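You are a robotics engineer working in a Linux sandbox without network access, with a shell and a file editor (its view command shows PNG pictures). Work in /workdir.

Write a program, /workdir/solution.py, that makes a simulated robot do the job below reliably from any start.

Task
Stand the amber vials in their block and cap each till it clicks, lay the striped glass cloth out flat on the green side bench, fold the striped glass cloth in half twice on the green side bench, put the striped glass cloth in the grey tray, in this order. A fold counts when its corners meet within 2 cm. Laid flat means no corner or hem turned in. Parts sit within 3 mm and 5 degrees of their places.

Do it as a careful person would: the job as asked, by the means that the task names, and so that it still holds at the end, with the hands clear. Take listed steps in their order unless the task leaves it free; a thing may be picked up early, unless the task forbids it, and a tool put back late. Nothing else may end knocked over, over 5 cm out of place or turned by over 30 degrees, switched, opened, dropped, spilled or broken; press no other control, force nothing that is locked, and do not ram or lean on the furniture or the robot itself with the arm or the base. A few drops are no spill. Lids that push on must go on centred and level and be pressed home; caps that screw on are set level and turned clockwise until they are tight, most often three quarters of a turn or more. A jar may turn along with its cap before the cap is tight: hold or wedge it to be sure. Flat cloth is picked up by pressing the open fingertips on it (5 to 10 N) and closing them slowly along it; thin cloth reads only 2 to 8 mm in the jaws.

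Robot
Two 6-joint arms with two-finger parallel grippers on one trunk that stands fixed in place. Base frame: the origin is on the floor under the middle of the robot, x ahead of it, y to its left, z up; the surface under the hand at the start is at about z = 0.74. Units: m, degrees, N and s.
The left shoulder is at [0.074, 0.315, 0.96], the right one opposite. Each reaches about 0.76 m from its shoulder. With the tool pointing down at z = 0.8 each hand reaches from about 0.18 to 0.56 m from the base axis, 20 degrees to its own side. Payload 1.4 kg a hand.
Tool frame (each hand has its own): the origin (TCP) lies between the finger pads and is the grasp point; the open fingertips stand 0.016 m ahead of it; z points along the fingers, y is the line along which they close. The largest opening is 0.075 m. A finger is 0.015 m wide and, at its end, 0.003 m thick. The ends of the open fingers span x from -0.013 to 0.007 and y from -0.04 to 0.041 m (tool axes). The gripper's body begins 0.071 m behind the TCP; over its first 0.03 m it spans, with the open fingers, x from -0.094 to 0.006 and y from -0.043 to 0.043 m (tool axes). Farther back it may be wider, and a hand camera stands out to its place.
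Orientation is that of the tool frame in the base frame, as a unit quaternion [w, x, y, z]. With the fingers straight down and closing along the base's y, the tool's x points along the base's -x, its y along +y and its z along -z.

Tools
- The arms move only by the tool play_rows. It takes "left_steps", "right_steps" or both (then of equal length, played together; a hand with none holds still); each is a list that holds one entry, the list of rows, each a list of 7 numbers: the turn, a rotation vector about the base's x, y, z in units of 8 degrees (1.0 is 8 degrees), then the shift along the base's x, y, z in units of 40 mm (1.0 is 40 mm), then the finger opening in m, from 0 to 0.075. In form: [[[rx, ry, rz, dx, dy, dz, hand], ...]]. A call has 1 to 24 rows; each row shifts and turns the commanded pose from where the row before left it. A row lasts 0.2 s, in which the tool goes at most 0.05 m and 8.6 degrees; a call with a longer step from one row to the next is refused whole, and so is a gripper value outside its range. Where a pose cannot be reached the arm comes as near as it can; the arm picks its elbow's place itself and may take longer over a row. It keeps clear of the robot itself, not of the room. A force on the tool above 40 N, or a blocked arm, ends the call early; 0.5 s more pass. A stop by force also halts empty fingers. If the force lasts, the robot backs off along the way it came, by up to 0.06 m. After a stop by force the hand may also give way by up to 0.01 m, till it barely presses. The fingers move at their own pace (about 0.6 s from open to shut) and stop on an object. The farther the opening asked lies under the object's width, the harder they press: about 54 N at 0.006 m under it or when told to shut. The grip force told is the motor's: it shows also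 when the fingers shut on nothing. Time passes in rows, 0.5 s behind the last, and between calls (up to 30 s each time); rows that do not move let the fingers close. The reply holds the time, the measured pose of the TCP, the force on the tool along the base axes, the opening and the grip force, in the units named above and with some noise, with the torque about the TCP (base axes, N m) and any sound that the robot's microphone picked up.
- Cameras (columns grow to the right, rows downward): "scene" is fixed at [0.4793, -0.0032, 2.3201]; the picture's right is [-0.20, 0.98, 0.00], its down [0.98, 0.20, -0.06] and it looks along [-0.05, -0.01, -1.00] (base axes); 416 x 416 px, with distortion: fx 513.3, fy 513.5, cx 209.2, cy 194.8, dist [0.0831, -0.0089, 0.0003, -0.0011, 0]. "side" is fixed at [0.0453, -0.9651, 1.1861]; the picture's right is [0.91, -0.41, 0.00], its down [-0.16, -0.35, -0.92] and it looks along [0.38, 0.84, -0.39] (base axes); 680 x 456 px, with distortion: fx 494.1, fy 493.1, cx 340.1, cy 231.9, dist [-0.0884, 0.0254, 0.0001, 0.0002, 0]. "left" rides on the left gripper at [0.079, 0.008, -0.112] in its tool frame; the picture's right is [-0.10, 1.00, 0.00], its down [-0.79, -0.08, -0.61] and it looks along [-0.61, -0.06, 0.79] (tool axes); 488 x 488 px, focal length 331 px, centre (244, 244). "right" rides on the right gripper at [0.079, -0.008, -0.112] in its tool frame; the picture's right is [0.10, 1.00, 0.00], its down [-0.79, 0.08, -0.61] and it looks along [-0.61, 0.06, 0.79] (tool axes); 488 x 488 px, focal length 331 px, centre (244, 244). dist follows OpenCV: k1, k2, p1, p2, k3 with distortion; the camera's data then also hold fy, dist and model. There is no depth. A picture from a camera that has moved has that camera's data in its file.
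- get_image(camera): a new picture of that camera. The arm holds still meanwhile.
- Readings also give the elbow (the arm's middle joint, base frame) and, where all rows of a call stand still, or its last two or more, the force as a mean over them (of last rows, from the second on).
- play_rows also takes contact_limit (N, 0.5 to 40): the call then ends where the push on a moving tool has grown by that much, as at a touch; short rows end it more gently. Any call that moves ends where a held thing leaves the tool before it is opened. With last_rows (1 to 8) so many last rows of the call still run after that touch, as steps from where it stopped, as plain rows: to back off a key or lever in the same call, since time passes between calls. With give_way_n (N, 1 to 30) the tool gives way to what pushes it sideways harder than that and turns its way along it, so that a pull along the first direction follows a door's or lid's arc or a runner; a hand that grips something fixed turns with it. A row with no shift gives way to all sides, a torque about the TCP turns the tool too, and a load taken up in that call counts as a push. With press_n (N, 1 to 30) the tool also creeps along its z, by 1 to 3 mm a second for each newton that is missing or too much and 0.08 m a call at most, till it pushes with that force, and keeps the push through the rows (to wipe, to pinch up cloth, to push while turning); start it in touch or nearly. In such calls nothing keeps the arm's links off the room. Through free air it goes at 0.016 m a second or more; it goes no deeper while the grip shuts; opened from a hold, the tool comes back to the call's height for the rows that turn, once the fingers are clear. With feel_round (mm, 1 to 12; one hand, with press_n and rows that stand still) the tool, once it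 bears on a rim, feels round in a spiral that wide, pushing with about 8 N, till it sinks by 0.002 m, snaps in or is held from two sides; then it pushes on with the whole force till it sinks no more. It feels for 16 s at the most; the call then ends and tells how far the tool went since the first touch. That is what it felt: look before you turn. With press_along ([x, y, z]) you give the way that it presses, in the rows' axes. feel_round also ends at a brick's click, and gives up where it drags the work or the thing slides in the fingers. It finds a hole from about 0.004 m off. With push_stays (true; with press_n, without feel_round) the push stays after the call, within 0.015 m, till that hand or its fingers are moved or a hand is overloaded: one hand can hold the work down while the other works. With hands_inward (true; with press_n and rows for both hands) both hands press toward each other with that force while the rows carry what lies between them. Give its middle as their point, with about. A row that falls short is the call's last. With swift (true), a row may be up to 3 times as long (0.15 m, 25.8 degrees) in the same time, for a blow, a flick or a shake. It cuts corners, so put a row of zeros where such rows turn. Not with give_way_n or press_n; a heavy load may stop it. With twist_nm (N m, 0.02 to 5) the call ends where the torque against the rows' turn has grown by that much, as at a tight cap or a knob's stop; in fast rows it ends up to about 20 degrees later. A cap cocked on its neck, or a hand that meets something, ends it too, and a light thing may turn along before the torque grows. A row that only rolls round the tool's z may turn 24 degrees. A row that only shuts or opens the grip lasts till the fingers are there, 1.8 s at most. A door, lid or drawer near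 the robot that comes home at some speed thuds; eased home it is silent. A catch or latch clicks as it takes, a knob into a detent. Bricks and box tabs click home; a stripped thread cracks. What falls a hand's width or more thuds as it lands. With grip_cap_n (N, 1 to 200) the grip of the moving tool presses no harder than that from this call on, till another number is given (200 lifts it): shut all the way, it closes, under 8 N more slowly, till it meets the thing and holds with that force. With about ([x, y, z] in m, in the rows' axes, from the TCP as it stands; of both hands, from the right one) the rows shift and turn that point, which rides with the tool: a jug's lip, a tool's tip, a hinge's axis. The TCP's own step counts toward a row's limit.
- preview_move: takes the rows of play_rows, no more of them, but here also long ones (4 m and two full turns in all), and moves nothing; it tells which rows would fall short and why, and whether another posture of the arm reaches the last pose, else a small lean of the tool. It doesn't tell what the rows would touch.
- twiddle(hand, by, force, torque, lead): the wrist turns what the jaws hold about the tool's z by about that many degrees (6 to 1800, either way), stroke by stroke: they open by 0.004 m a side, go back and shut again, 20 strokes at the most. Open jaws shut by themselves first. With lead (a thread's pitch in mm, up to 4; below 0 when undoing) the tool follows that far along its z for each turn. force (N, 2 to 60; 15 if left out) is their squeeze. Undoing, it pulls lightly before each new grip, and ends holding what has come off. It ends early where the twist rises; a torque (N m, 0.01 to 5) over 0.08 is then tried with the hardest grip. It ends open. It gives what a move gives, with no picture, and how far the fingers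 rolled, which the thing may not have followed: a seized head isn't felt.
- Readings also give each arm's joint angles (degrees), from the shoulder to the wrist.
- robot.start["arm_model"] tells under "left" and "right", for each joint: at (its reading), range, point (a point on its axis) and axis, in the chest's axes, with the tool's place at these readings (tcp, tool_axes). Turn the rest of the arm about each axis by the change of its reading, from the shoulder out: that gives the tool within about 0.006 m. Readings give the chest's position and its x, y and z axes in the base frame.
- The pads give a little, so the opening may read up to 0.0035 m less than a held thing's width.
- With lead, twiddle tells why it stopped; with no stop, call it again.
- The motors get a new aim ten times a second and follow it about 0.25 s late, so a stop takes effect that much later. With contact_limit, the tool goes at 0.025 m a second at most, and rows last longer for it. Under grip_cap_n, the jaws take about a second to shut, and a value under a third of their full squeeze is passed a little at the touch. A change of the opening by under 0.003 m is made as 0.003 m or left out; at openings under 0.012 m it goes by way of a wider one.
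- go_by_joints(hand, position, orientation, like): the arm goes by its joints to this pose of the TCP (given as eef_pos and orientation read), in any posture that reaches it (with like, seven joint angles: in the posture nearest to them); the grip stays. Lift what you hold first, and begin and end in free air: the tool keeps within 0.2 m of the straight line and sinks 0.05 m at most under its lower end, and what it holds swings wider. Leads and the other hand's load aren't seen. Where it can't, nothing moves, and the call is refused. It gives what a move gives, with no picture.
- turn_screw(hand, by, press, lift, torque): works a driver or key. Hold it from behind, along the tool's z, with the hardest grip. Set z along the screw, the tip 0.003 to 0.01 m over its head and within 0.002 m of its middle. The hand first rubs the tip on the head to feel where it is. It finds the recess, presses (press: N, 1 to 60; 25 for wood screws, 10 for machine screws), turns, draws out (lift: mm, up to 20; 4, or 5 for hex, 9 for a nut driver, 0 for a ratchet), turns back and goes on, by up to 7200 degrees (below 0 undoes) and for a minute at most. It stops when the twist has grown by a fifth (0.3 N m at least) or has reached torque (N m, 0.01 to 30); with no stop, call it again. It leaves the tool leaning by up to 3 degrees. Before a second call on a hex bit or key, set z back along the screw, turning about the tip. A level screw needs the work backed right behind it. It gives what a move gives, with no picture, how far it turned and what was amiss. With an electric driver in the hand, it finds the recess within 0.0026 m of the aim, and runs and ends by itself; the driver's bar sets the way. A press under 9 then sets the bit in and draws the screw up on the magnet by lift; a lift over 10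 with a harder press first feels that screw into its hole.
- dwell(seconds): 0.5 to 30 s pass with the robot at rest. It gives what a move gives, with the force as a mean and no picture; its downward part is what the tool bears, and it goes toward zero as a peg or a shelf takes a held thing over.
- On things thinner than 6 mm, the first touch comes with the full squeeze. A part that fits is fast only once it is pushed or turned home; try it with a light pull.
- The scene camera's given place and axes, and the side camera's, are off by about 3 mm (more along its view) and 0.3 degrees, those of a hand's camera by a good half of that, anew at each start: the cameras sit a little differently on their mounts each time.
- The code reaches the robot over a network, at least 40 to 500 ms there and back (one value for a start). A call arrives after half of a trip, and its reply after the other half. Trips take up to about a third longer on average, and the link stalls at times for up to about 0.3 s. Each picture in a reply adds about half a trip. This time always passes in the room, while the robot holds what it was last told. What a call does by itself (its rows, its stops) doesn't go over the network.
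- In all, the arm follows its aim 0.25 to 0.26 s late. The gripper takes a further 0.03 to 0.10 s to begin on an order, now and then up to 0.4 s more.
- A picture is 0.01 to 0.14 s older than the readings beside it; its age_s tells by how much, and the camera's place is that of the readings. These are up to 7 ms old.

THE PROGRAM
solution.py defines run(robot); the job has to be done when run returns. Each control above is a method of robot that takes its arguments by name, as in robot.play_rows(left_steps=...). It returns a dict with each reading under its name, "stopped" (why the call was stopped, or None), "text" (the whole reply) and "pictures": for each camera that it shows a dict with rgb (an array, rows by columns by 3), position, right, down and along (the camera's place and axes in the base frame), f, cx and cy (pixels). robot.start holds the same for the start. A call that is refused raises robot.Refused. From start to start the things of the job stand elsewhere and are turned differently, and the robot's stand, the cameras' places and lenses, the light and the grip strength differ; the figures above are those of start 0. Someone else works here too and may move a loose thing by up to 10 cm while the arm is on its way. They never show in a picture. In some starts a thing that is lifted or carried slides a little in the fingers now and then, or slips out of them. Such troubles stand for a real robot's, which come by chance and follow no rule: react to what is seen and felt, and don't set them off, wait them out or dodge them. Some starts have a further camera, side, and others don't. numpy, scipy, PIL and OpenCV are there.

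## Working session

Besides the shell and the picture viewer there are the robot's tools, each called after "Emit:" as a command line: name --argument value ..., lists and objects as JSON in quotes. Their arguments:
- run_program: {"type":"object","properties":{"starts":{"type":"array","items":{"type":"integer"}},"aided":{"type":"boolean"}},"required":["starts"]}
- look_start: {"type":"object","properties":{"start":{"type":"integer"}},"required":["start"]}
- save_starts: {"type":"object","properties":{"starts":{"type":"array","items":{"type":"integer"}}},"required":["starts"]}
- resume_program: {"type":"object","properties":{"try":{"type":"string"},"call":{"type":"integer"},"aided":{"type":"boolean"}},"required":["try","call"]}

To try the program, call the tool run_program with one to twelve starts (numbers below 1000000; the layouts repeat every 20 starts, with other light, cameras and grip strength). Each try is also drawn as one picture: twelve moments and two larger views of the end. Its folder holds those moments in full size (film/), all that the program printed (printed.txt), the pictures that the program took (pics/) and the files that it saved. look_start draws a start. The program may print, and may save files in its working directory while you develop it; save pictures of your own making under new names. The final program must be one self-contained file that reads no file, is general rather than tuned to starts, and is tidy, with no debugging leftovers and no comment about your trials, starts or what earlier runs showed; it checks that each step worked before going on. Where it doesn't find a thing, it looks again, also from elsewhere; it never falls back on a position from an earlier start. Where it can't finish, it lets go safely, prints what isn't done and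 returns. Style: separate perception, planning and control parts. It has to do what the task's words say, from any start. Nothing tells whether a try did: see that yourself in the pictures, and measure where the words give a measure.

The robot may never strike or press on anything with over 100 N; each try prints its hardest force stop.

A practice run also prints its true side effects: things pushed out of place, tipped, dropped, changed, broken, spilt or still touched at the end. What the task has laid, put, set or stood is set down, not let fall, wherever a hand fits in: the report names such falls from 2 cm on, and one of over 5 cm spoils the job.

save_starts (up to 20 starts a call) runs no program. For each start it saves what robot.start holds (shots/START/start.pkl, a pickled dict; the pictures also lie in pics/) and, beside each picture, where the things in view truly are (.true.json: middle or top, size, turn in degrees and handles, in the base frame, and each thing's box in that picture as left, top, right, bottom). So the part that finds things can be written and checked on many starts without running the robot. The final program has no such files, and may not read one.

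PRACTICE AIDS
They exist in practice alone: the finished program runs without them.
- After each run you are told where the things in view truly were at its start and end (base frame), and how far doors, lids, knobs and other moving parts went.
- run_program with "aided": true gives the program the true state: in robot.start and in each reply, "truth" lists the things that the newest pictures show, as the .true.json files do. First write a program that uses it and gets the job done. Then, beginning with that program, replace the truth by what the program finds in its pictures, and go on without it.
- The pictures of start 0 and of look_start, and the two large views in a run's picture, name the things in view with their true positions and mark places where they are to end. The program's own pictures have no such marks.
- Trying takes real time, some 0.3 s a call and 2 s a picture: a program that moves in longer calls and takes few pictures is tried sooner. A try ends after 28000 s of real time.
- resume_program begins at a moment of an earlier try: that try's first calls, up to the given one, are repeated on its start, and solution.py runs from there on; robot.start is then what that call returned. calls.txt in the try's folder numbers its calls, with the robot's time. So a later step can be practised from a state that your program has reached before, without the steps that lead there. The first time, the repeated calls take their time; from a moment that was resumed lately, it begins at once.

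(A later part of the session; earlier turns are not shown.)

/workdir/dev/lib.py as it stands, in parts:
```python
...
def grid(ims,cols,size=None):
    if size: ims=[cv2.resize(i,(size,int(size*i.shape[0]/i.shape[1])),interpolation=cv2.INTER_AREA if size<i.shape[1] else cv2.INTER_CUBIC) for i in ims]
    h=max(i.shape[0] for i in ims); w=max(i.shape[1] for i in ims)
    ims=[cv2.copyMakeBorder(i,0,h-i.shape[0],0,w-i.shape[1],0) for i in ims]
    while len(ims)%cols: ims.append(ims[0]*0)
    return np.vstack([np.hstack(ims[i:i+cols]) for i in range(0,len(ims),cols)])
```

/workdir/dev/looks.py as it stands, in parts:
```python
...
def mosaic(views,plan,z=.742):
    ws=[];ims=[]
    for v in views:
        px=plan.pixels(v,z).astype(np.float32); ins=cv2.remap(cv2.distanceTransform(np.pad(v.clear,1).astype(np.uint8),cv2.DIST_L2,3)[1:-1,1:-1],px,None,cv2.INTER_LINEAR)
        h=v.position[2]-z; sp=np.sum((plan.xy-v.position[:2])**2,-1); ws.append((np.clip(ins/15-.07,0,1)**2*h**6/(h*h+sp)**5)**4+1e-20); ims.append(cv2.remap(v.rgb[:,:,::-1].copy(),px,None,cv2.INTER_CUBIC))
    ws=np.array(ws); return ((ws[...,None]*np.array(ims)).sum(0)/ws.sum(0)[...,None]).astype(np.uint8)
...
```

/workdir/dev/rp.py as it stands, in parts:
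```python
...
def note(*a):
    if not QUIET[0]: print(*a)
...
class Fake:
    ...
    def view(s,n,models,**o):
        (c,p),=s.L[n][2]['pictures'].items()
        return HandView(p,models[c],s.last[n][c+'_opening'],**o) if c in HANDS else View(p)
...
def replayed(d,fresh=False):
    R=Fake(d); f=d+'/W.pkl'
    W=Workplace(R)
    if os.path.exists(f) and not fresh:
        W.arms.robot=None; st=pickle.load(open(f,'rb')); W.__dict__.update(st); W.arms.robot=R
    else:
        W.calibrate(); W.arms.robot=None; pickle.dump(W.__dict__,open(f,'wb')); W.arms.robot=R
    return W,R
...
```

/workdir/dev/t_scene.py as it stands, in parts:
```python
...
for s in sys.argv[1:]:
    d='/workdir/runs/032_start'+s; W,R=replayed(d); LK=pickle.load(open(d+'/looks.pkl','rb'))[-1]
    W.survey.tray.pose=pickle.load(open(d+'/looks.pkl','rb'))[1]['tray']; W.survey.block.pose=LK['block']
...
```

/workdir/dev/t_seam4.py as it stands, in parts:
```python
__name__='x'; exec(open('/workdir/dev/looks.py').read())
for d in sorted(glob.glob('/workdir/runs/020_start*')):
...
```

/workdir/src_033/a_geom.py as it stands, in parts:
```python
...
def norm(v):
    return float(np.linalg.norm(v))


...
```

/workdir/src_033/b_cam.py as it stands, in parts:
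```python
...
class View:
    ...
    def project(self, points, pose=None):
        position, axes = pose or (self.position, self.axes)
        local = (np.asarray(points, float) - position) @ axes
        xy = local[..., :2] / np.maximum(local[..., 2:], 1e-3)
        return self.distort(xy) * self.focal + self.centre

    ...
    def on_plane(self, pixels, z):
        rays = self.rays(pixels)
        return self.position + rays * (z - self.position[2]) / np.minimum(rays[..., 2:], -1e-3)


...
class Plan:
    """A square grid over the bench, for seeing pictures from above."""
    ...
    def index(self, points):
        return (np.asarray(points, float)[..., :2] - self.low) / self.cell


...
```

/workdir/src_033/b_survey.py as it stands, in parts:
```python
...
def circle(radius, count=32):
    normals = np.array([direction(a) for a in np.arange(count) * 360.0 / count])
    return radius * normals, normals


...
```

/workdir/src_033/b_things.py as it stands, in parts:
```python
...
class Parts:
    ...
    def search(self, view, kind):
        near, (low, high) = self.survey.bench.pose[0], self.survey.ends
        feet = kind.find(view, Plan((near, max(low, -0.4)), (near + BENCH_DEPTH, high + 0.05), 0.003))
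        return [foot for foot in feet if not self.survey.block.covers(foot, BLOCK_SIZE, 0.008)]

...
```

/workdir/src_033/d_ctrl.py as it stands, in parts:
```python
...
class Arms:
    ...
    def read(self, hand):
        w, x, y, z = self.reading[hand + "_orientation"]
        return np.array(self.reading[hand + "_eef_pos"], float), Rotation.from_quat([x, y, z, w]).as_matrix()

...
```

```bash
cd /workdir && cat > dev/t_f4.py <<'E'
import re,sys,glob,numpy as np
def C(l): return np.array(eval(re.search(r'\[\[.*\]\]',l).group(0)),float)
I=lambda v:str(np.round(v).astype(int).tolist()).replace(' ','')
dm=lambda c,k=3:int(max(np.linalg.norm((a-b)[:k]) for a in c for b in c))
for run in sys.argv[1:]:
  for d in sorted(glob.glob('/workdir/runs/%s_start*'%run)):
    L=open(d+'/note.txt',errors='ignore').read().split('\n'); last=None; order=None; st=None; op=''
    for l in L:
        if l.startswith('FOLD 2'):
            b=last; o=np.argsort(b[:,1]); top,bot=o[:2],o[2:]; order=np.r_[bot[np.argsort(b[bot,2])],top[np.argsort(-b[top,2])]]; st='F2'
            print(d[-12:],'before: left',I(b[order[1]]-b[order[0]]),'right',I(b[order[2]]-b[order[3]]))
        if l.startswith(('STOW','TIDY')): st=l[:4]
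        if l.startswith(('V ','FOLD 1','TRIAL')): st=None
        if l.startswith('  lifted'): op=re.findall(r'0\.\d+',l)[:1]
        if l.startswith(('T look','T carried','T laid')) and '[[' in l:
            last=C(l)
            if st and order is not None: c=last[order]; print('     %-4s %-7s #%s'%(st,l.split()[1],l.split()[3]),op,*['%-14s'%I(x-c[0]) for x in c[1:]],'3d',dm(c),'xy',dm(c,2))
E
python3 dev/t_f4.py 031 032; grep -n "^OPT" src_031/e_ucloth.py src_032/e_ucloth.py | cut -c1-260; ls dev; cat dev/rp.py; grep -l START0 dev/*.py
```

```text
031_start468 before: left [13,3,4] right [-5,-1,0]
     F2   laid    #192 ['0.006'] [11,2,3]       [2,-53,15]     [3,-50,28]     3d 58 xy 55
     F2   look    #207 ['0.006'] [11,2,7]       [6,-14,8]      [9,-7,8]       3d 17 xy 16
     STOW carried #233 ['0.0027'] [10,0,6]       [1,-27,12]     [5,-20,13]     3d 29 xy 28
     STOW laid    #236 ['0.0027'] [9,0,7]        [1,-32,12]     [4,-25,12]     3d 34 xy 32
     STOW look    #249 ['0.0027'] [9,0,7]        [1,-31,12]     [4,-24,12]     3d 33 xy 32
     STOW look    #278 ['0.0027'] [1,-8,7]       [-31,-2,12]    [-24,-5,12]    3d 33 xy 32
031_start476 before: left [3,-1,5] right [4,-9,4]
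     F2   laid    #212 ['0.0022'] [4,-3,5]       [-2,-34,58]    [-28,-80,51]   3d 98 xy 84
     F2   look    #227 ['0.0022'] [4,-3,5]       [-8,-1,9]      [-17,-20,6]    3d 27 xy 27
     F2   look    #244 ['0.0022'] [4,-3,5]       [-8,-1,9]      [-17,-20,6]    3d 27 xy 27
031_start490 before: left [2,-2,1] right [-10,0,1]
     F2   laid    #423 ['0.004'] [2,-1,2]       [-21,-32,33]   [-5,-27,31]    3d 50 xy 38
     F2   look    #432 ['0.004'] [2,-2,1]       [-11,-10,10]   [-1,-5,4]      3d 17 xy 15
     STOW carried #454 ['0.0029'] [1,-2,1]       [-11,-23,8]    [-2,-18,7]     3d 26 xy 25
     STOW laid    #457 ['0.0029'] [1,0,2]        [-11,-28,6]    [-4,-21,5]     3d 30 xy 30
     STOW look    #466 ['0.0029'] [1,0,2]        [-11,-27,6]    [-4,-21,5]     3d 29 xy 29
031_start508 before: left [-4,5,0] right [3,4,2]
     F2   laid    #209 ['0.0063'] [-3,6,1]       [-10,-32,33]   [-30,-67,21]   3d 80 xy 77
     F2   look    #224 ['0.0063'] [-3,5,-1]      [-8,-8,10]     [-11,-13,19]   3d 28 xy 19
     F2   look    #241 ['0.0063'] [-3,5,-1]      [-8,-8,10]     [-11,-13,19]   3d 28 xy 19
031_start516 before: left [3,-4,5] right [-5,-1,0]
     F2   laid    #259 ['0.0037'] [2,-3,5]       [-8,-54,58]    [1,-42,50]     3d 79 xy 54
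     F2   look    #272 ['0.0037'] [2,-4,4]       [-5,-13,12]    [1,-7,9]       3d 18 xy 13
     STOW carried #296 ['0.0032'] [2,-4,7]       [-6,-27,7]     [-1,-18,8]     3d 28 xy 27
     STOW laid    #299 ['0.0032'] [0,-2,7]       [-7,-31,7]     [-3,-22,7]     3d 32 xy 31
     STOW look    #308 ['0.0032'] [-1,-2,7]      [-7,-31,7]     [-4,-22,7]     3d 32 xy 31
     STOW look    #337 ['0.0032'] [-2,0,7]       [-31,5,7]      [-22,2,7]      3d 32 xy 31
032_start520 before: left [4,1,0] right [17,-26,9]
     F2   laid    #540 ['0.0024'] [3,1,0]        [-11,-5,37]    [-24,-30,16]   3d 44 xy 41
     F2   look    #549 ['0.0024'] [4,1,0]        [-3,5,14]      [-22,-32,14]   3d 44 xy 42
     STOW carried #574 ['0.0024'] [4,1,1]        [-2,6,14]      [-25,-30,14]   3d 44 xy 42
     STOW laid    #577 ['0.0024'] [3,1,1]        [-1,5,10]      [-21,-29,13]   3d 40 xy 39
     STOW look    #586 ['0.0024'] [3,1,1]        [-1,5,10]      [-21,-29,13]   3d 40 xy 39
032_start521 before: left [2,-3,4] right [6,-2,1]
     F2   laid    #485 ['0.0024'] [5,-5,1]       [-3,-10,27]    [-28,-34,25]   3d 50 xy 44
     F2   look    #494 ['0.0024'] [5,-6,0]       [0,20,19]      [-8,-1,19]     3d 32 xy 26
     STOW carried #517 ['0.0028'] [5,-6,1]       [1,22,15]      [-7,-2,19]     3d 31 xy 28
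     STOW laid    #520 ['0.0028'] [5,-11,2]      [7,14,10]      [-3,-8,9]      3d 26 xy 25
     STOW look    #529 ['0.0028'] [5,-11,2]      [7,15,10]      [-3,-8,9]      3d 27 xy 26
032_start522 before: left [0,-7,12] right [4,-1,1]
     F2   laid    #414 ['0.003'] [1,-5,9]       [-1,-10,21]    [-27,-45,9]    3d 53 xy 52
     F2   look    #423 ['0.003'] [2,-6,8]       [-1,10,20]     [-28,-32,32]   3d 53 xy 49
     STOW carried #447 ['0.0033'] [1,-6,9]       [-1,8,22]      [-27,-32,32]   3d 52 xy 47
     STOW laid    #450 ['0.0033'] [1,-4,5]       [0,8,15]       [-19,-11,34]   3d 40 xy 26
     STOW look    #459 ['0.0033'] [1,-4,5]       [0,8,15]       [-19,-10,34]   3d 40 xy 26
032_start523 before: left [2,-4,9] right [7,-1,4]
     F2   laid    #455 ['0.0058'] [3,-3,11]      [6,-23,29]     [-1,-33,25]    3d 41 xy 33
     F2   look    #464 ['0.0058'] [4,-1,3]       [9,-2,12]      [2,-10,17]     3d 19 xy 10
     STOW carried #490 ['0.0034'] [4,-1,1]       [10,2,3]       [6,-5,11]      3d 13 xy 10
     STOW laid    #493 ['0.0034'] [2,0,5]        [8,-1,5]       [4,-5,10]      3d 11 xy 8
     STOW look    #502 ['0.0034'] [2,0,5]        [8,-1,5]       [4,-5,10]      3d 11 xy 8
032_start524 before: left [1,-3,6] right [1,-6,1]
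     F2   laid    #615 ['0.0032'] [3,-4,6]       [-29,8,34]     [-25,-1,29]    3d 45 xy 34
     F2   look    #624 ['0.0032'] [5,-4,4]       [-3,20,4]      [-10,2,8]      3d 25 xy 25
     STOW carried #648 ['0.0024'] [4,-4,1]       [0,15,4]       [-12,-2,8]     3d 21 xy 20
     STOW laid    #651 ['0.0024'] [3,-2,1]       [3,12,5]       [-2,-4,6]      3d 16 xy 16
     STOW look    #660 ['0.0024'] [3,-2,1]       [4,12,5]       [-2,-4,6]      3d 17 xy 17
032_start525 before: left [-16,-24,13] right [6,-2,1]
     F2   laid    #532 ['0.0038'] [-14,-16,2]    [0,-29,30]     [-9,-31,31]    3d 44 xy 32
     F2   look    #541 ['0.0038'] [-14,-15,2]    [2,3,12]       [-4,-6,19]     3d 26 xy 24
     STOW carried #564 ['0.0027'] [-15,-15,2]    [2,2,13]       [-5,-6,18]     3d 26 xy 24
     STOW laid    #567 ['0.0027'] [-18,-12,2]    [-4,2,1]       [-5,-3,10]     3d 21 xy 21
     STOW look    #576 ['0.0027'] [-18,-12,2]    [-4,2,1]       [-5,-3,11]     3d 21 xy 21
032_start526 before: left [-6,-2,1] right [5,-4,1]
     F2   laid    #634 ['0.0032'] [-3,-3,1]      [-6,-11,41]    [-10,-20,24]   3d 42 xy 22
     F2   look    #643 ['0.0032'] [-8,-3,0]      [-3,8,15]      [-11,-15,21]   3d 28 xy 24
     STOW carried #665 ['0.0036'] [-8,-1,0]      [-2,9,15]      [-12,-14,21]   3d 27 xy 25
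     STOW laid    #668 ['0.0036'] [-8,-1,0]      [1,4,13]       [-1,-14,19]    3d 24 xy 18
     STOW look    #677 ['0.0036'] [-7,-1,0]      [1,4,13]       [-1,-14,19]    3d 23 xy 18
032_start527 before: left [10,-4,1] right [4,-4,7]
     F2   laid    #419 ['0.0024'] [10,-2,4]      [6,-21,33]     [-22,-56,22]   3d 65 xy 62
     F2   look    #428 ['0.0024'] [10,-2,0]      [10,-2,19]     [4,-25,21]     3d 32 xy 25
     STOW carried #450 ['0.0022'] [10,-3,0]      [9,-5,19]      [7,-43,14]     3d 45 xy 43
     STOW laid    #453 ['0.0022'] [8,-1,1]       [5,-4,17]      [3,-51,10]     3d 52 xy 51
     STOW look    #462 ['0.0022'] [8,-1,1]       [5,-4,17]      [3,-51,11]     3d 52 xy 51
032_start528 before: left [-7,-9,2] right [6,-1,0]
     F2   laid    #668 ['0.0031'] [1,1,1]        [-5,-22,21]    [-46,-42,33]   3d 71 xy 63
     F2   look    #677 ['0.0031'] [3,1,1]        [-6,2,20]      [-49,-57,27]   3d 82 xy 77
     STOW carried #702 ['0.0031'] [3,0,1]        [-6,3,20]      [-55,-50,28]   3d 81 xy 76
     STOW laid    #705 ['0.0031'] [3,0,1]        [-6,6,10]      [-12,-1,9]     3d 17 xy 15
     STOW look    #714 ['0.0031'] [3,0,1]        [-6,7,10]      [-12,-1,9]     3d 17 xy 15
032_start529 before: left [-19,-34,13] right [1,-5,8]
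     F2   laid    #511 ['0.0033'] [-22,-34,2]    [-1,-15,29]    [-6,-26,20]    3d 40 xy 40
     F2   look    #520 ['0.0033'] [-23,-34,3]    [1,17,8]       [-2,-6,23]     3d 56 xy 56
     STOW carried #543 ['0.0026'] [-24,-34,3]    [0,14,9]       [-2,-12,23]    3d 54 xy 53
     STOW laid    #546 ['0.0026'] [-27,-32,3]    [-3,11,8]      [-4,-13,25]    3d 49 xy 49
     STOW look    #555 ['0.0026'] [-27,-32,3]    [-3,11,8]      [-4,-13,25]    3d 49 xy 49
032_start530 before: left [1,-10,7] right [5,-6,3]
     F2   laid    #528 ['0.0026'] [1,-6,2]       [0,-7,33]      [-7,-17,34]    3d 38 xy 18
     F2   look    #537 ['0.0026'] [2,-7,2]       [-3,25,10]     [-10,7,13]     3d 33 xy 32
     STOW carried #564 ['0.0018'] [2,-7,2]       [4,15,4]       [-10,-4,7]     3d 23 xy 23
     STOW laid    #567 ['0.0018'] [1,-5,1]       [5,9,4]        [3,-6,4]       3d 15 xy 15
     STOW look    #576 ['0.0018'] [1,-5,1]       [5,9,4]        [3,-6,4]       3d 15 xy 15
032_start531 before: left [4,0,1] right [4,-3,3]
     F2   laid    #645 ['0.0026'] [4,1,2]        [-3,-29,29]    [-3,-21,20]    3d 41 xy 30
     F2   look    #654 ['0.0026'] [4,1,1]        [6,2,13]       [2,-13,8]      3d 16 xy 15
     STOW carried #676 ['0.0019'] [5,1,1]        [6,2,13]       [6,-19,6]      3d 22 xy 21
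     STOW laid    #679 ['0.0019'] [4,2,1]        [7,-1,12]      [11,-27,3]     3d 29 xy 29
     STOW look    #688 ['0.0019'] [4,2,1]        [7,-1,12]      [11,-27,3]     3d 29 xy 29
src_031/e_ucloth.py:7:OPT = dict(nip=0.048, margin=0.01, press=13.0, path=((.25, .076, 25), (.5, .12, 60), (.72, .1, 85), (.92, .045, 62), (1, .011, 55)), ahead=0.02, rise=0.012, depth=0.02, full=0.5, bias=0.007, over=0.08, top=0.036, span=0.03, skim=0.005, in
src_032/e_ucloth.py:7:OPT = dict(nip=0.048, margin=0.01, press=13.0, ahead=0.03, full=0.53, bias=0.016, over=0.08, top=0.036, span=0.03, skim=0.005, inside=0.01, iron=10.0, lean1=22, wide1=0.05, slack=1.0, roll=42.0, drift=0.0, under=0.016)
alt.py
cache
cal.pkl
cal.py
cal_true.pkl
crop.py
cs.py
dry.py
e1.py
e10.py
e11.py
e12.py
e13.py
e14.py
e15.py
e16.py
e17.py
e18.py
e2.py
e27.py
e28.py
e29.py
e3.py
e30.py
e31.py
e32.py
e33.py
e4.py
e5.py
e6.py
e7.py
e8.py
e9.py
ed.py
f2s.py
f2t.py
grid.py
heaps_027.pkl
heaps_028.pkl
hs.py
k0.py
keep.py
ld.py
lib.py
looks.py
looks_018.pkl
m0.png
m1.png
m2.png
m3.png
m4.png
maps.py
maps_020.pkl
mk.sh
mo.py
mont.py
ms.py
o1.txt
o2.txt
old_ctrl.py
p27.py
pic.py
pick.py
pnp.pkl
rp.py
sheet.py
sides.py
sm.py
spheres.pkl
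t_air.py
t_b.py
t_b2.py
t_body.py
t_body2.py
t_c.py
t_clear.py
t_col.py
t_cor.py
t_cor2.py
t_cross.py
t_cross2.py
t_cross3.py
t_d.py
t_diag.py
t_e.py
t_ear.py
t_edge.py
t_f.py
t_f1.py
t_f2.py
t_f3.py
t_f4.py
t_fit.py
t_flat.py
t_fold.py
t_g.py
t_g2.py
t_h.py
t_hang.py
t_heap.py
t_hist.py
t_hung.py
t_iron.py
t_j.py
t_k.py
t_k2.py
t_lag.py
t_lay.py
t_lay2.py
t_look.py
t_m.py
t_map.py
t_mid.py
t_o.py
t_p.py
t_pair.py
t_pair2.py
t_pin.py
t_pinch.py
t_pnp.py
t_pol.py
t_pol2.py
t_probe.py
t_probe2.py
t_probe3.py
t_probe4.py
t_probe5.py
t_q1.py
t_q2.py
t_r2.py
t_roll.py
t_room.py
t_room2.py
t_s.py
t_scene.py
t_scoop.py
t_seam.py
t_seam2.py
t_seam3.py
t_seam4.py
t_ser.py
t_set.py
t_slip.py
t_stiff.py
t_str.py
t_tail.py
t_tip.py
t_trail.py
t_trunk.py
t_v.py
t_v2.py
t_w.py
t_x.py
t_z.py
t_z2.py
tickets
tr.py
v.png
x_cloth.py
x_core.py
x_log.py
z3.py
zoom.py
# replay helpers: W,R = replayed(rundir) gives a calibrated Workplace; R.view(n) gives the picture of call n
exec(open('/workdir/dev/lib.py').read())
for _f in sorted(glob.glob('/workdir/src/[a-e]_*.py')): exec(compile(open(_f).read(),_f,'exec'))
import time
QUIET=[not os.environ.get("V")]
def note(*a):
    if not QUIET[0]: print(*a)
def dbg(*a,**k): pass
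def truth_near(p): return ''
class Fake:
    class Refused(Exception): pass
    def __init__(s,d):
        s.d=d; s.L,P=loadpics(d); s.n=0; s.last={}; s.truths={}
        for i,c,p,last,t in P: s.L[i][2]['pictures'][c]=p; s.last[i]=last; s.truths[i]=t
        s.start=s.L[0][2]
    def __getattr__(s,name):
        def f(**k):
            if name=='go_by_joints' and s.L[s.n+1][0]!=name: return s.L[s.n][2]
            s.n+=1; assert s.L[s.n][0]==name,(s.n,name,s.L[s.n][0]); return s.L[s.n][2]
        return f
    def view(s,n,models,**o):
        (c,p),=s.L[n][2]['pictures'].items()
        return HandView(p,models[c],s.last[n][c+'_opening'],**o) if c in HANDS else View(p)
    def views(s,models,cams=HANDS,first=1,**o):
        for n in range(first,len(s.L)):
            if s.L[n][0]=='get_image' and s.L[n][1]['camera'] in cams: yield n,s.view(n,models,**o)
def replayed(d,fresh=False):
    R=Fake(d); f=d+'/W.pkl'
    W=Workplace(R)
    if os.path.exists(f) and not fresh:
        W.arms.robot=None; st=pickle.load(open(f,'rb')); W.__dict__.update(st); W.arms.robot=R
    else:
        W.calibrate(); W.arms.robot=None; pickle.dump(W.__dict__,open(f,'wb')); W.arms.robot=R
    return W,R
def dots(im,px,col,r=1):
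    for q in px: cv2.circle(im,tuple(int(round(a)) for a in np.clip(q,-99,1999)),r,col,-1)
dev/e4.py
```

```bash
cd /workdir; cat dev/ms.py dev/looks.py dev/lib.py | head -70; ls runs/032_start520/m0*.jpg | tail -4
```

```text
import cv2,numpy as np,sys
run,cols,sc=sys.argv[1],int(sys.argv[2]),float(sys.argv[3])
ims=[cv2.resize(cv2.imread('/workdir/runs/%s_start%s/m%04d.jpg'%(run,a.split(':')[0],int(n)))[40:460,50:600],None,fx=sc,fy=sc,interpolation=cv2.INTER_AREA) for a in sys.argv[4:] for n in a.split(':')[1:]]
for im,t in zip(ims,[a.split(':')[0]+':'+n for a in sys.argv[4:] for n in a.split(':')[1:]]): cv2.putText(im,t,(4,16),0,.5,(0,255,255),2)
ims+=[ims[0]*0]*(-len(ims)%cols)
cv2.imwrite('/workdir/dev/m0.png',np.vstack([np.hstack(ims[i:i+cols]) for i in range(0,len(ims),cols)]))
# collects all 'look' states of a run: views, survey, truth -> dev/looks_RUN.pkl
exec(open('/workdir/dev/rp.py').read())
import re
def collect(run):
    out=[]
    for d in sorted(glob.glob('/workdir/runs/%s_start*'%run)):
        W,R=replayed(d); s=int(d.split('start')[-1]); last=0
        for l in open(d+'/note.txt'):
            m=re.match(r'tray \[(.*)\]',l)
            if m: W.survey.tray.pose=np.array(m.group(1).split(),float)
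            m=re.match(r'T look # (\d+) .*?(\[\[.*\]\]) (\S+)',l)
            if not m: continue
            n=int(m.group(1)); C=np.array(json.loads(m.group(2)))/1e3
            if C[:,2].min()<.5: break
            ns=[]; k=n
            while R.L[k][0]=='get_image' or R.L[k-1][0]=='get_image' or (R.L[k-2][0]=='get_image' and len(ns)<4):
                if R.L[k][0]=='get_image' and R.L[k][1]['camera'] in HANDS: ns.append(k)
                k-=1
            out.append(dict(s=s,n=n,C=C,open=float(m.group(3)),ns=ns[::-1][-6:],tray=W.survey.tray.pose.copy(),d=d))
    return out
_cache={}
def state(e):
    if e['d'] not in _cache: _cache[e['d']]=replayed(e['d'])
    W,R=_cache[e['d']]; W.survey.tray.pose=e['tray']
    return W,[R.view(k,W.models) for k in e['ns']]
def mosaic(views,plan,z=.742):
    ws=[];ims=[]
    for v in views:
        px=plan.pixels(v,z).astype(np.float32); ins=cv2.remap(cv2.distanceTransform(np.pad(v.clear,1).astype(np.uint8),cv2.DIST_L2,3)[1:-1,1:-1],px,None,cv2.INTER_LINEAR)
        h=v.position[2]-z; sp=np.sum((plan.xy-v.position[:2])**2,-1); ws.append((np.clip(ins/15-.07,0,1)**2*h**6/(h*h+sp)**5)**4+1e-20); ims.append(cv2.remap(v.rgb[:,:,::-1].copy(),px,None,cv2.INTER_CUBIC))
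    ws=np.array(ws); return ((ws[...,None]*np.array(ims)).sum(0)/ws.sum(0)[...,None]).astype(np.uint8)
if __name__=='__main__':
    E=collect(sys.argv[1]); pickle.dump(E,open('/workdir/dev/looks_%s.pkl'%sys.argv[1],'wb'))
    print([(i,e['s'],e['n'],e['open'],len(e['ns'])) for i,e in enumerate(E)])
import pickle, glob, json, os, sys
import numpy as np, cv2
np.set_printoptions(precision=3, suppress=True, linewidth=180)
def loadpics(d):
    """returns list of (call index, cam, picture dict with rgb, last reading, truth)"""
    L=pickle.load(open(d+'/log.pkl','rb'))
    files={c:sorted(glob.glob(f'{d}/pics/*_{c}.png'),key=lambda f:int(os.path.basename(f).split('_')[0])) for c in ['scene','left','right','side']}
    cnt={c:0 for c in files}; out=[]; last=L[0][2]
    for i,(n,k,r) in enumerate(L):
        if 'left_eef_pos' in r: last=r
        for c,p in r.get('pictures',{}).items():
            p=dict(p); f=files[c][cnt[c]] if cnt[c]<len(files[c]) else None; cnt[c]+=1
            if 'rgb' not in p:
                if f is None: continue
                p['rgb']=cv2.imread(f)[:,:,::-1].copy()
            p['file']=f
            out.append((i,c,p,last,r.get('truth')))
    return L,out
def grid(ims,cols,size=None):
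    if size: ims=[cv2.resize(i,(size,int(size*i.shape[0]/i.shape[1])),interpolation=cv2.INTER_AREA if size<i.shape[1] else cv2.INTER_CUBIC) for i in ims]
    h=max(i.shape[0] for i in ims); w=max(i.shape[1] for i in ims)
    ims=[cv2.copyMakeBorder(i,0,h-i.shape[0],0,w-i.shape[1],0) for i in ims]
    while len(ims)%cols: ims.append(ims[0]*0)
    return np.vstack([np.hstack(ims[i:i+cols]) for i in range(0,len(ims),cols)])
runs/032_start520/m0496.jpg
runs/032_start520/m0523.jpg
runs/032_start520/m0549.jpg
runs/032_start520/m0586.jpg
```

```bash
cd /workdir && cat > dev/f2c.py <<'E'
# f2c.py RUN scale start:n ... : raw close crops round the corner stack, for each view of a look
exec(open('/workdir/dev/looks.py').read().split("if __name__")[0])
run=sys.argv[1]; ims=[]
for a in sys.argv[3:]:
    s,n=a.split(':'); d='/workdir/runs/%s_start%s'%(run,s); e=[e for e in pickle.load(open(d+'/looks.pkl','rb')) if e['n']==int(n)][0]
    W,R=replayed(d); vs=[R.view(k,W.models) for k in e['ns']]; c=e['C'][np.argsort(e['C'][:,2])[0]]
    for v in vs[:2]:
        plan=Plan(c[:2]-(.12,.11),c[:2]+(.03,.04),.15/int(sys.argv[2])); im=mosaic([v],plan)[:int(sys.argv[2]),:int(sys.argv[2])].copy()
        for p in e['C']:
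            q=v.on_plane(v.project(p[None]),.742)[0]; cv2.circle(im,tuple(np.clip(plan.index(q)[::-1],-99,999).astype(int).tolist()),4,(255,0,0),1)
        cv2.putText(im,a,(2,14),0,.5,(0,255,255),2); ims.append(im)
cv2.imwrite('/workdir/dev/m0.png',grid(ims,6))
E
python3 dev/f2c.py 032 220 520:549 521:494 522:423 523:464 524:624 525:541 526:643 527:428 528:677 529:520 530:537 531:654
```

```text
(no output)
```

View /workdir/dev/m0.png

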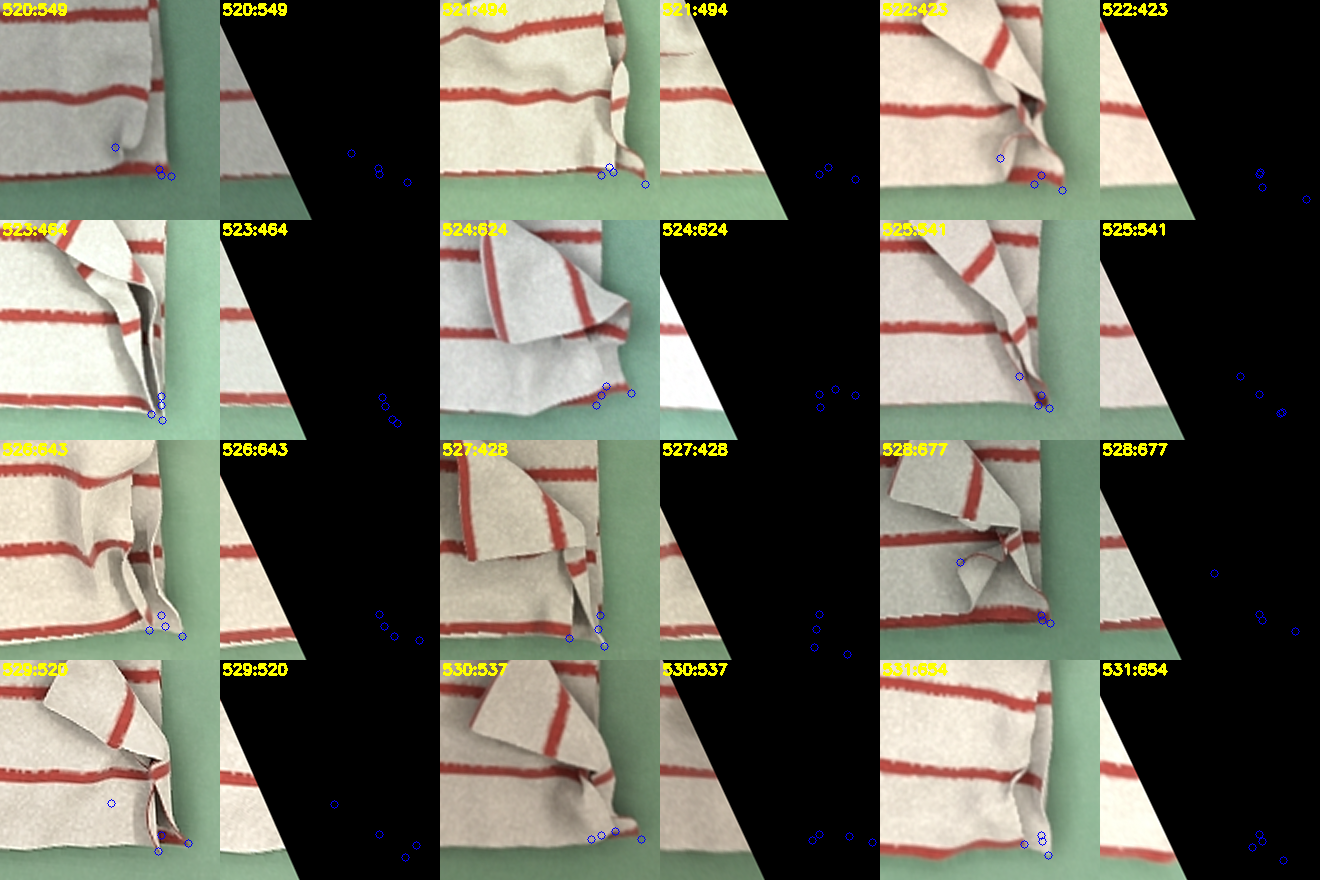

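```bash
cd /workdir && ls runs | sed 's/_start.*//' | uniq -c | tail -16 | tr '\n' ' '; cat dev/e18.py | head -70; for d in runs/026_start*; do echo $d; grep -n "^T \|lifted\|FOLD\|VAR" $d/note.txt | tail -12 | cut -c1-220; done | head -90
```

```text
     12 018       2 019      12 020       2 021      12 022      12 023       1 024       1 025      12 026      12 027      12 028      12 029      12 030      12 031      12 032      12 033 import traceback
RNG=np.random.default_rng(START)
class Late(Exception): pass
def now(): return [l[2]['t'] for l in _R[0].log if l[2].get('t') is not None][-1]
PASSES=[0]
def vary(tag,g):
    PASSES[0]+=tag=='edge'
    if now()>LIMIT or (PASSES[0]>4 and LASTQ[0].is_open()): raise Late()
    note('V',tag,dict(side=int(g.side),merit=round(float(g.merit),1),m=[round(float(t.match),2) for t in g.tips.values()]))
LASTQ=[None]; _tq=tell_quad
def tell_quad(q): LASTQ[0]=q; _tq(q)
LIMIT=900
def roughly(q,times):
    e=np.array(q.size)-(CLOTH_WIDTH/2,CLOTH_LENGTH/times); return q.stripes_across and -.05<e.min() and e.max()<.06
def go(R):
    W=Workplace(R); W.calibrate(); K=(START//20)
    OPT['cap']=(12.,25.,12.,200.)[K%4]; note('CAP',OPT['cap'])
    C=ClothWork(W)
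    try: C.make_room()
    except Trouble as e: note('TROUBLE room',e)
    note('ROOM',C.centre,W.survey.tray.pose,W.survey.block.pose,now())
    def step(name,f,q,same,keys,tries=3):
        for attempt in range(tries):
            OPT.update({k:float(RNG.choice(v)) for k,v in keys.items()}); note(name,{k:OPT[k] for k in keys})
            try: f(q); ok=True
            except Trouble as e: note('TROUBLE',e); C.let_go(); ok=False
            q=Quad(C.look()); tell_quad(q)
            if not same(q): break
        return q
    def partial(q):
        place=C.lift_middle(q,.10); C.tips.carry({'right':shifted(place,.02*UP)},speed=.1); C.tips.smooth_out(['right'],OPT['wide2'])
    def again(q):
        C.lift_packet(q); C.lay_packet(.225,0,OPT['lean3'])
    F2=dict(share=[.5,.62],press=[8,16],wide2=[.075,.075,.062],lean2=[22])
    SC=dict(roll=[42,56],under=[.008,.016],stay=[0,1],lean3=[25])
    seen=C.look(); cycle=K
    while now()<LIMIT:
        PASSES[0]=0; cycle+=1
        try: q=C.spread(seen,[])
        except (Late,Trouble) as e:
            note('TROUBLE spread',e); q=Quad(C.look())
            if not q.is_open(): break
        q=step('FOLD 1',C.fold_lengthwise,q,Quad.is_open,dict(lean1=[22]))
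        note('  folded',q.is_folded(1))
        for n in range(3*(cycle%3!=0)):
            if not roughly(q,1): break
            q=step('PART',partial,q,None or (lambda q:False),F2)
            if q.size[1]>.3 and q.size[1]<.466: q=step('DRAW',C.draw_out,q,lambda q:.3<q.size[1]<.45,{},2)
        if roughly(q,1):
            q=step('FOLD 2',C.fold_across,q,lambda q:roughly(q,1),F2)
            note('  folded',q.is_folded(2))
            for n in range(3):
                if roughly(q,2): q=step('AGAIN',again,q,lambda q:False,SC)
            if roughly(q,2):
                q=step('STOW',C.stow,q,lambda q:roughly(q,2) and not W.survey.tray.covers(q.centre,TRAY_SIZE,0),SC)
                truth('stowed')
                if now()>LIMIT-200: break
        seen=q.seen
    try: C.tray.put_back(); C.tips.park('right'); C.block.put_back()
    except Trouble as e: note('TROUBLE back',e)
    C.tips.park(*HANDS); truth('end')
runs/026_start208
154:T look # 457 t None [[367,-110,741],[434,-19,769],[435,1,759],[396,-100,741]] 0.25 top 0.777 d01,32,03,12,02,13 116 109 30 22 131 93
165:T under # 466 t None [[367,-110,741],[434,-19,769],[435,1,759],[396,-100,741]] 0.25 top 0.777 d01,32,03,12,02,13 116 109 30 22 131 93
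170:  lifted 0.0146
179:T look # 480 t None [[367,-110,741],[435,-19,768],[434,1,758],[396,-100,741]] 0.25 top 0.776 d01,32,03,12,02,13 116 109 30 22 130 93
193:T under # 492 t None [[367,-110,741],[435,-19,768],[434,1,758],[396,-100,741]] 0.25 top 0.776 d01,32,03,12,02,13 116 109 30 22 130 93
197:  lifted 0.002
200:T up # 497 t None [[375,-172,742],[458,-180,773],[473,-159,762],[396,-223,741]] 0.11 top 0.995 d01,32,03,12,02,13 88 102 55 28 100 81
202:T carried # 500 t None [[641,-293,741],[629,-520,807],[648,-537,797],[563,-288,741]] 0.16 top 1.024 d01,32,03,12,02,13 236 269 78 27 250 250
204:T laid # 503 t None [[622,-331,741],[515,-585,745],[529,-557,745],[549,-311,747]] 0.32 top 0.79 d01,32,03,12,02,13 275 246 75 31 244 276
211:T look # 513 t None [[623,-330,741],[515,-585,745],[529,-557,745],[549,-310,748]] 0.33 top 0.789 d01,32,03,12,02,13 276 247 76 31 245 277
213:T stowed # 514 t None [[623,-330,741],[515,-585,745],[529,-557,745],[549,-310,748]] 0.33 top 0.789 d01,32,03,12,02,13 276 247 76 31 245 277
219:T end # 522 t None [[623,-330,741],[515,-585,745],[529,-557,745],[549,-310,748]] 0.33 top 0.789 d01,32,03,12,02,13 276 247 76 31 245 277
runs/026_start216
136:T look # 444 t None [[452,10,755],[396,-133,741],[381,-73,741],[449,16,758]] 0.21 top 0.795 d01,32,03,12,02,13 154 113 7 61 110 159
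141:T under # 457 t None [[452,10,755],[396,-133,741],[381,-73,741],[449,16,758]] 0.21 top 0.795 d01,32,03,12,02,13 154 113 7 61 110 159
146:  lifted 0.027
155:T look # 471 t None [[452,10,755],[396,-133,741],[381,-73,741],[449,16,758]] 0.21 top 0.794 d01,32,03,12,02,13 154 113 7 61 110 159
169:T under # 483 t None [[452,10,755],[396,-133,741],[381,-73,741],[449,16,758]] 0.21 top 0.794 d01,32,03,12,02,13 154 113 7 61 110 159
173:  lifted 0.0024
176:T up # 488 t None [[439,-118,796],[339,-194,741],[382,-108,741],[435,-112,798]] 0.13 top 1.032 d01,32,03,12,02,13 137 77 7 96 79 138
178:T carried # 491 t None [[611,-506,804],[542,-332,741],[635,-400,743],[636,-516,806]] 0.13 top 1.029 d01,32,03,12,02,13 197 132 27 115 124 216
180:T laid # 494 t None [[534,-536,745],[539,-325,741],[603,-441,741],[535,-534,746]] 0.29 top 0.789 d01,32,03,12,02,13 211 115 2 132 117 209
187:T look # 504 t None [[534,-536,745],[539,-325,741],[603,-441,741],[536,-534,746]] 0.3 top 0.787 d01,32,03,12,02,13 211 114 3 132 117 209
189:T stowed # 505 t None [[534,-536,745],[539,-325,741],[603,-441,741],[536,-534,746]] 0.3 top 0.787 d01,32,03,12,02,13 211 114 3 132 117 209
195:T end # 513 t None [[534,-536,745],[539,-325,741],[603,-441,741],[536,-534,746]] 0.3 top 0.787 d01,32,03,12,02,13 211 114 3 132 117 209
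runs/026_start218
216:  lifted 0.0034
218:T up # 750 t None [[490,-192,815],[455,-161,789],[501,-172,804],[498,-114,805]] 0.06 top 1.037 d01,32,03,12,02,13 53 58 79 49 25 65
220:T laid # 755 t None [[518,-16,749],[453,-12,742],[506,6,756],[468,6,764]] 0.26 top 0.776 d01,32,03,12,02,13 65 38 56 57 26 32
221:T look # 765 t None [[518,-16,749],[453,-12,742],[506,6,755],[468,7,764]] 0.27 top 0.767 d01,32,03,12,02,13 65 39 57 57 25 32
226:T under # 775 t None [[518,-16,749],[453,-12,742],[506,6,755],[468,7,764]] 0.27 top 0.767 d01,32,03,12,02,13 65 39 57 57 25 32
228:  lifted 0.0034
230:T up # 780 t None [[513,-185,822],[474,-163,793],[522,-168,812],[509,-112,811]] 0.07 top 1.04 d01,32,03,12,02,13 53 57 73 51 21 64
231:T carried # 783 t None [[623,-553,826],[665,-532,803],[631,-572,821],[685,-589,825]] 0.07 top 1.046 d01,32,03,12,02,13 52 56 71 55 21 64
232:T laid # 786 t None [[552,-596,749],[599,-579,745],[565,-599,751],[570,-562,763]] 0.27 top 0.784 d01,32,03,12,02,13 50 39 40 39 13 38
233:T look # 796 t None [[552,-596,749],[599,-579,745],[565,-599,751],[570,-562,763]] 0.28 top 0.768 d01,32,03,12,02,13 50 39 40 39 13 38
235:T stowed # 797 t None [[552,-596,749],[599,-579,745],[565,-599,751],[570,-562,763]] 0.28 top 0.768 d01,32,03,12,02,13 50 39 40 39 13 38
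239:T end # 811 t None [[629,-391,749],[676,-375,745],[643,-394,750],[648,-357,763]] 0.28 top 0.768 d01,32,03,12,02,13 49 39 41 38 14 37
runs/026_start230
144:T under # 337 t None [[404,105,742],[360,35,741],[346,42,741],[445,96,741]] 0.21 top 0.801 d01,32,03,12,02,13 82 112 41 15 85 104
148:  lifted 0.003
151:T up # 342 t None [[396,-49,780],[333,-78,745],[315,-67,741],[464,-16,794]] 0.1 top 1.016 d01,32,03,12,02,13 77 166 76 21 91 152
153:T carried # 345 t None [[665,-361,808],[587,-218,759],[670,-221,742],[669,-413,819]] 0.12 top 1.039 d01,32,03,12,02,13 170 206 53 84 154 219
155:T laid # 348 t None [[549,-373,750],[576,-232,758],[642,-240,751],[537,-427,745]] 0.24 top 0.799 d01,32,03,12,02,13 143 214 55 66 162 199
162:T look # 358 t None [[550,-374,749],[575,-231,758],[642,-240,750],[537,-427,745]] 0.24 top 0.798 d01,32,03,12,02,13 145 214 54 68 162 200
164:T stowed # 359 t None [[550,-374,749],[575,-231,758],[642,-240,750],[537,-427,745]] 0.24 top 0.798 d01,32,03,12,02,13 145 214 54 68 162 200
175:  lifted ('r', 0.0026)
188:T look # 382 t None [[522,-110,741],[448,-22,757],[571,51,741],[553,-142,748]] 0.23 top 0.79 d01,32,03,12,02,13 116 193 45 143 168 159
201:  lifted ('l', 0.002)
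218:T look # 410 t None [[394,-148,741],[370,47,742],[542,310,752],[436,116,741]] 0.41 top 0.782 d01,32,03,12,02,13 196 221 267 314 481 95
233:T end # 424 t None [[459,14,770],[389,69,744],[546,333,752],[445,129,741]] 0.33 top 0.796 d01,32,03,12,02,13 92 227 119 307 331 82
runs/026_start238
160:T look # 535 t None [[490,-273,752],[452,-273,744],[451,201,741],[454,168,764]] 0.53 top 0.769 d01,32,03,12,02,13 38 40 442 474 475 441
167:  lifted ('r', 0.0028)
169:T up # 548 t None [[495,-190,755],[459,-193,745],[451,132,741],[457,94,766]] 0.35 top 0.866 d01,32,03,12,02,13 37 45 286 325 325 287
171:T look # 562 t None [[494,-174,752],[459,-174,744],[452,166,741],[459,129,766]] 0.37 top 0.792 d01,32,03,12,02,13 35 45 305 340 342 303
175:T look # 578 t None [[496,-201,745],[463,-201,743],[450,195,741],[458,157,765]] 0.43 top 0.776 d01,32,03,12,02,13 33 45 360 396 398 358
179:T look # 592 t None [[498,-221,752],[464,-221,744],[452,215,741],[459,176,765]] 0.48 top 0.769 d01,32,03,12,02,13 34 46 399 436 438 397
184:  lifted ('r', 0.0032)
186:T up # 603 t None [[490,-170,754],[455,-171,746],[446,152,741],[451,110,765]] 0.34 top 0.864 d01,32,03,12,02,13 35 48 282 323 325 281
188:T look # 617 t None [[501,-201,752],[468,-202,744],[440,124,741],[448,83,765]] 0.36 top 0.772 d01,32,03,12,02,13 33 48 289 327 330 286
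192:T look # 633 t None [[498,-223,746],[469,-221,742],[437,153,741],[447,113,765]] 0.41 top 0.77 d01,32,03,12,02,13 29 47 340 375 380 335
196:T look # 649 t None [[502,-239,745],[471,-239,742],[439,170,741],[448,129,765]] 0.45 top 0.768 d01,32,03,12,02,13 31 48 372 410 413 369
201:T end # 663 t None [[512,-176,742],[477,-176,755],[439,170,741],[448,129,765]] 0.39 top 0.775 d01,32,03,12,02,13 37 48 312 348 353 306
runs/026_start248
246:T look # 719 t None [[460,-14,744],[453,-1,750],[490,-75,749],[410,-1,752]] 0.22 top 0.776 d01,32,03,12,02,13 15 109 52 82 68 43
261:T under # 733 t None [[460,-14,744],[453,-1,750],[490,-75,749],[410,-1,752]] 0.22 top 0.775 d01,32,03,12,02,13 15 109 52 82 68 43
265:  lifted 0.0
273:T look # 745 t None [[463,-16,747],[456,-6,750],[491,-77,749],[411,-4,754]] 0.22 top 0.773 d01,32,03,12,02,13 12 108 53 79 67 45
285:T under # 755 t None [[463,-16,747],[456,-6,750],[491,-77,749],[411,-4,754]] 0.22 top 0.773 d01,32,03,12,02,13 12 108 53 79 67 45
289:  lifted 0.0021
292:T up # 760 t None [[415,-102,742],[470,-118,809],[506,-163,755],[370,-118,741]] 0.08 top 1.017 d01,32,03,12,02,13 88 143 47 78 110 120
294:T carried # 763 t None [[624,-396,741],[608,-528,818],[569,-537,758],[580,-301,744]] 0.12 top 1.025 d01,32,03,12,02,13 153 236 104 72 152 240
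296:T laid # 766 t None [[597,-415,769],[464,-568,745],[538,-545,747],[551,-308,781]] 0.31 top 0.789 d01,32,03,12,02,13 204 239 117 77 144 276
303:T look # 776 t None [[598,-416,767],[463,-569,745],[537,-545,747],[551,-308,781]] 0.32 top 0.788 d01,32,03,12,02,13 205 239 118 77 144 277
305:T stowed # 777 t None [[598,-416,767],[463,-569,745],[537,-545,747],[551,-308,781]] 0.32 top 0.788 d01,32,03,12,02,13 205 239 118 77 144 277
311:T end # 785 t None [[598,-416,767],[463,-569,745],[537,-545,747],[551,-308,781]] 0.32 top 0.788 d01,32,03,12,02,13 205 239 118 77 144 277
runs/026_start250
117:T look # 400 t None [[462,119,743],[432,136,741],[422,167,742],[440,139,744]] 0.26 top 0.772 d01,32,03,12,02,13 34 33 29 32 62 9
122:T under # 409 t None [[462,119,743],[432,136,741],[422,167,742],[440,139,744]] 0.26 top 0.772 d01,32,03,12,02,13 34 33 29 32 62 9
127:  lifted 0.0122
130:T up # 415 t None [[441,-50,765],[406,32,741],[397,66,743],[471,9,773]] 0.09 top 1.009 d01,32,03,12,02,13 92 98 66 35 126 76
135:T laid # 420 t None [[481,139,742],[362,63,741],[378,109,741],[497,132,741]] 0.24 top 0.796 d01,32,03,12,02,13 141 121 17 48 107 151
142:T look # 430 t None [[481,140,742],[362,63,741],[378,109,741],[497,132,741]] 0.24 top 0.796 d01,32,03,12,02,13 141 121 17 48 107 151
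153:T under # 439 t None [[481,140,742],[362,63,741],[378,109,741],[497,132,741]] 0.24 top 0.796 d01,32,03,12,02,13 141 121 17 48 107 151
157:  lifted 0.0022
160:T up # 444 t None [[508,-68,781],[364,35,741],[392,75,741],[486,-37,768]] 0.12 top 1.001 d01,32,03,12,02,13 181 148 40 48 188 144
165:T laid # 449 t None [[530,91,744],[321,96,741],[369,132,741],[518,98,743]] 0.25 top 0.786 d01,32,03,12,02,13 209 152 13 59 166 197
172:T look # 459 t None [[531,92,745],[321,96,741],[369,132,741],[518,99,743]] 0.26 top 0.786 d01,32,03,12,02,13 210 152 14 59 166 197
```

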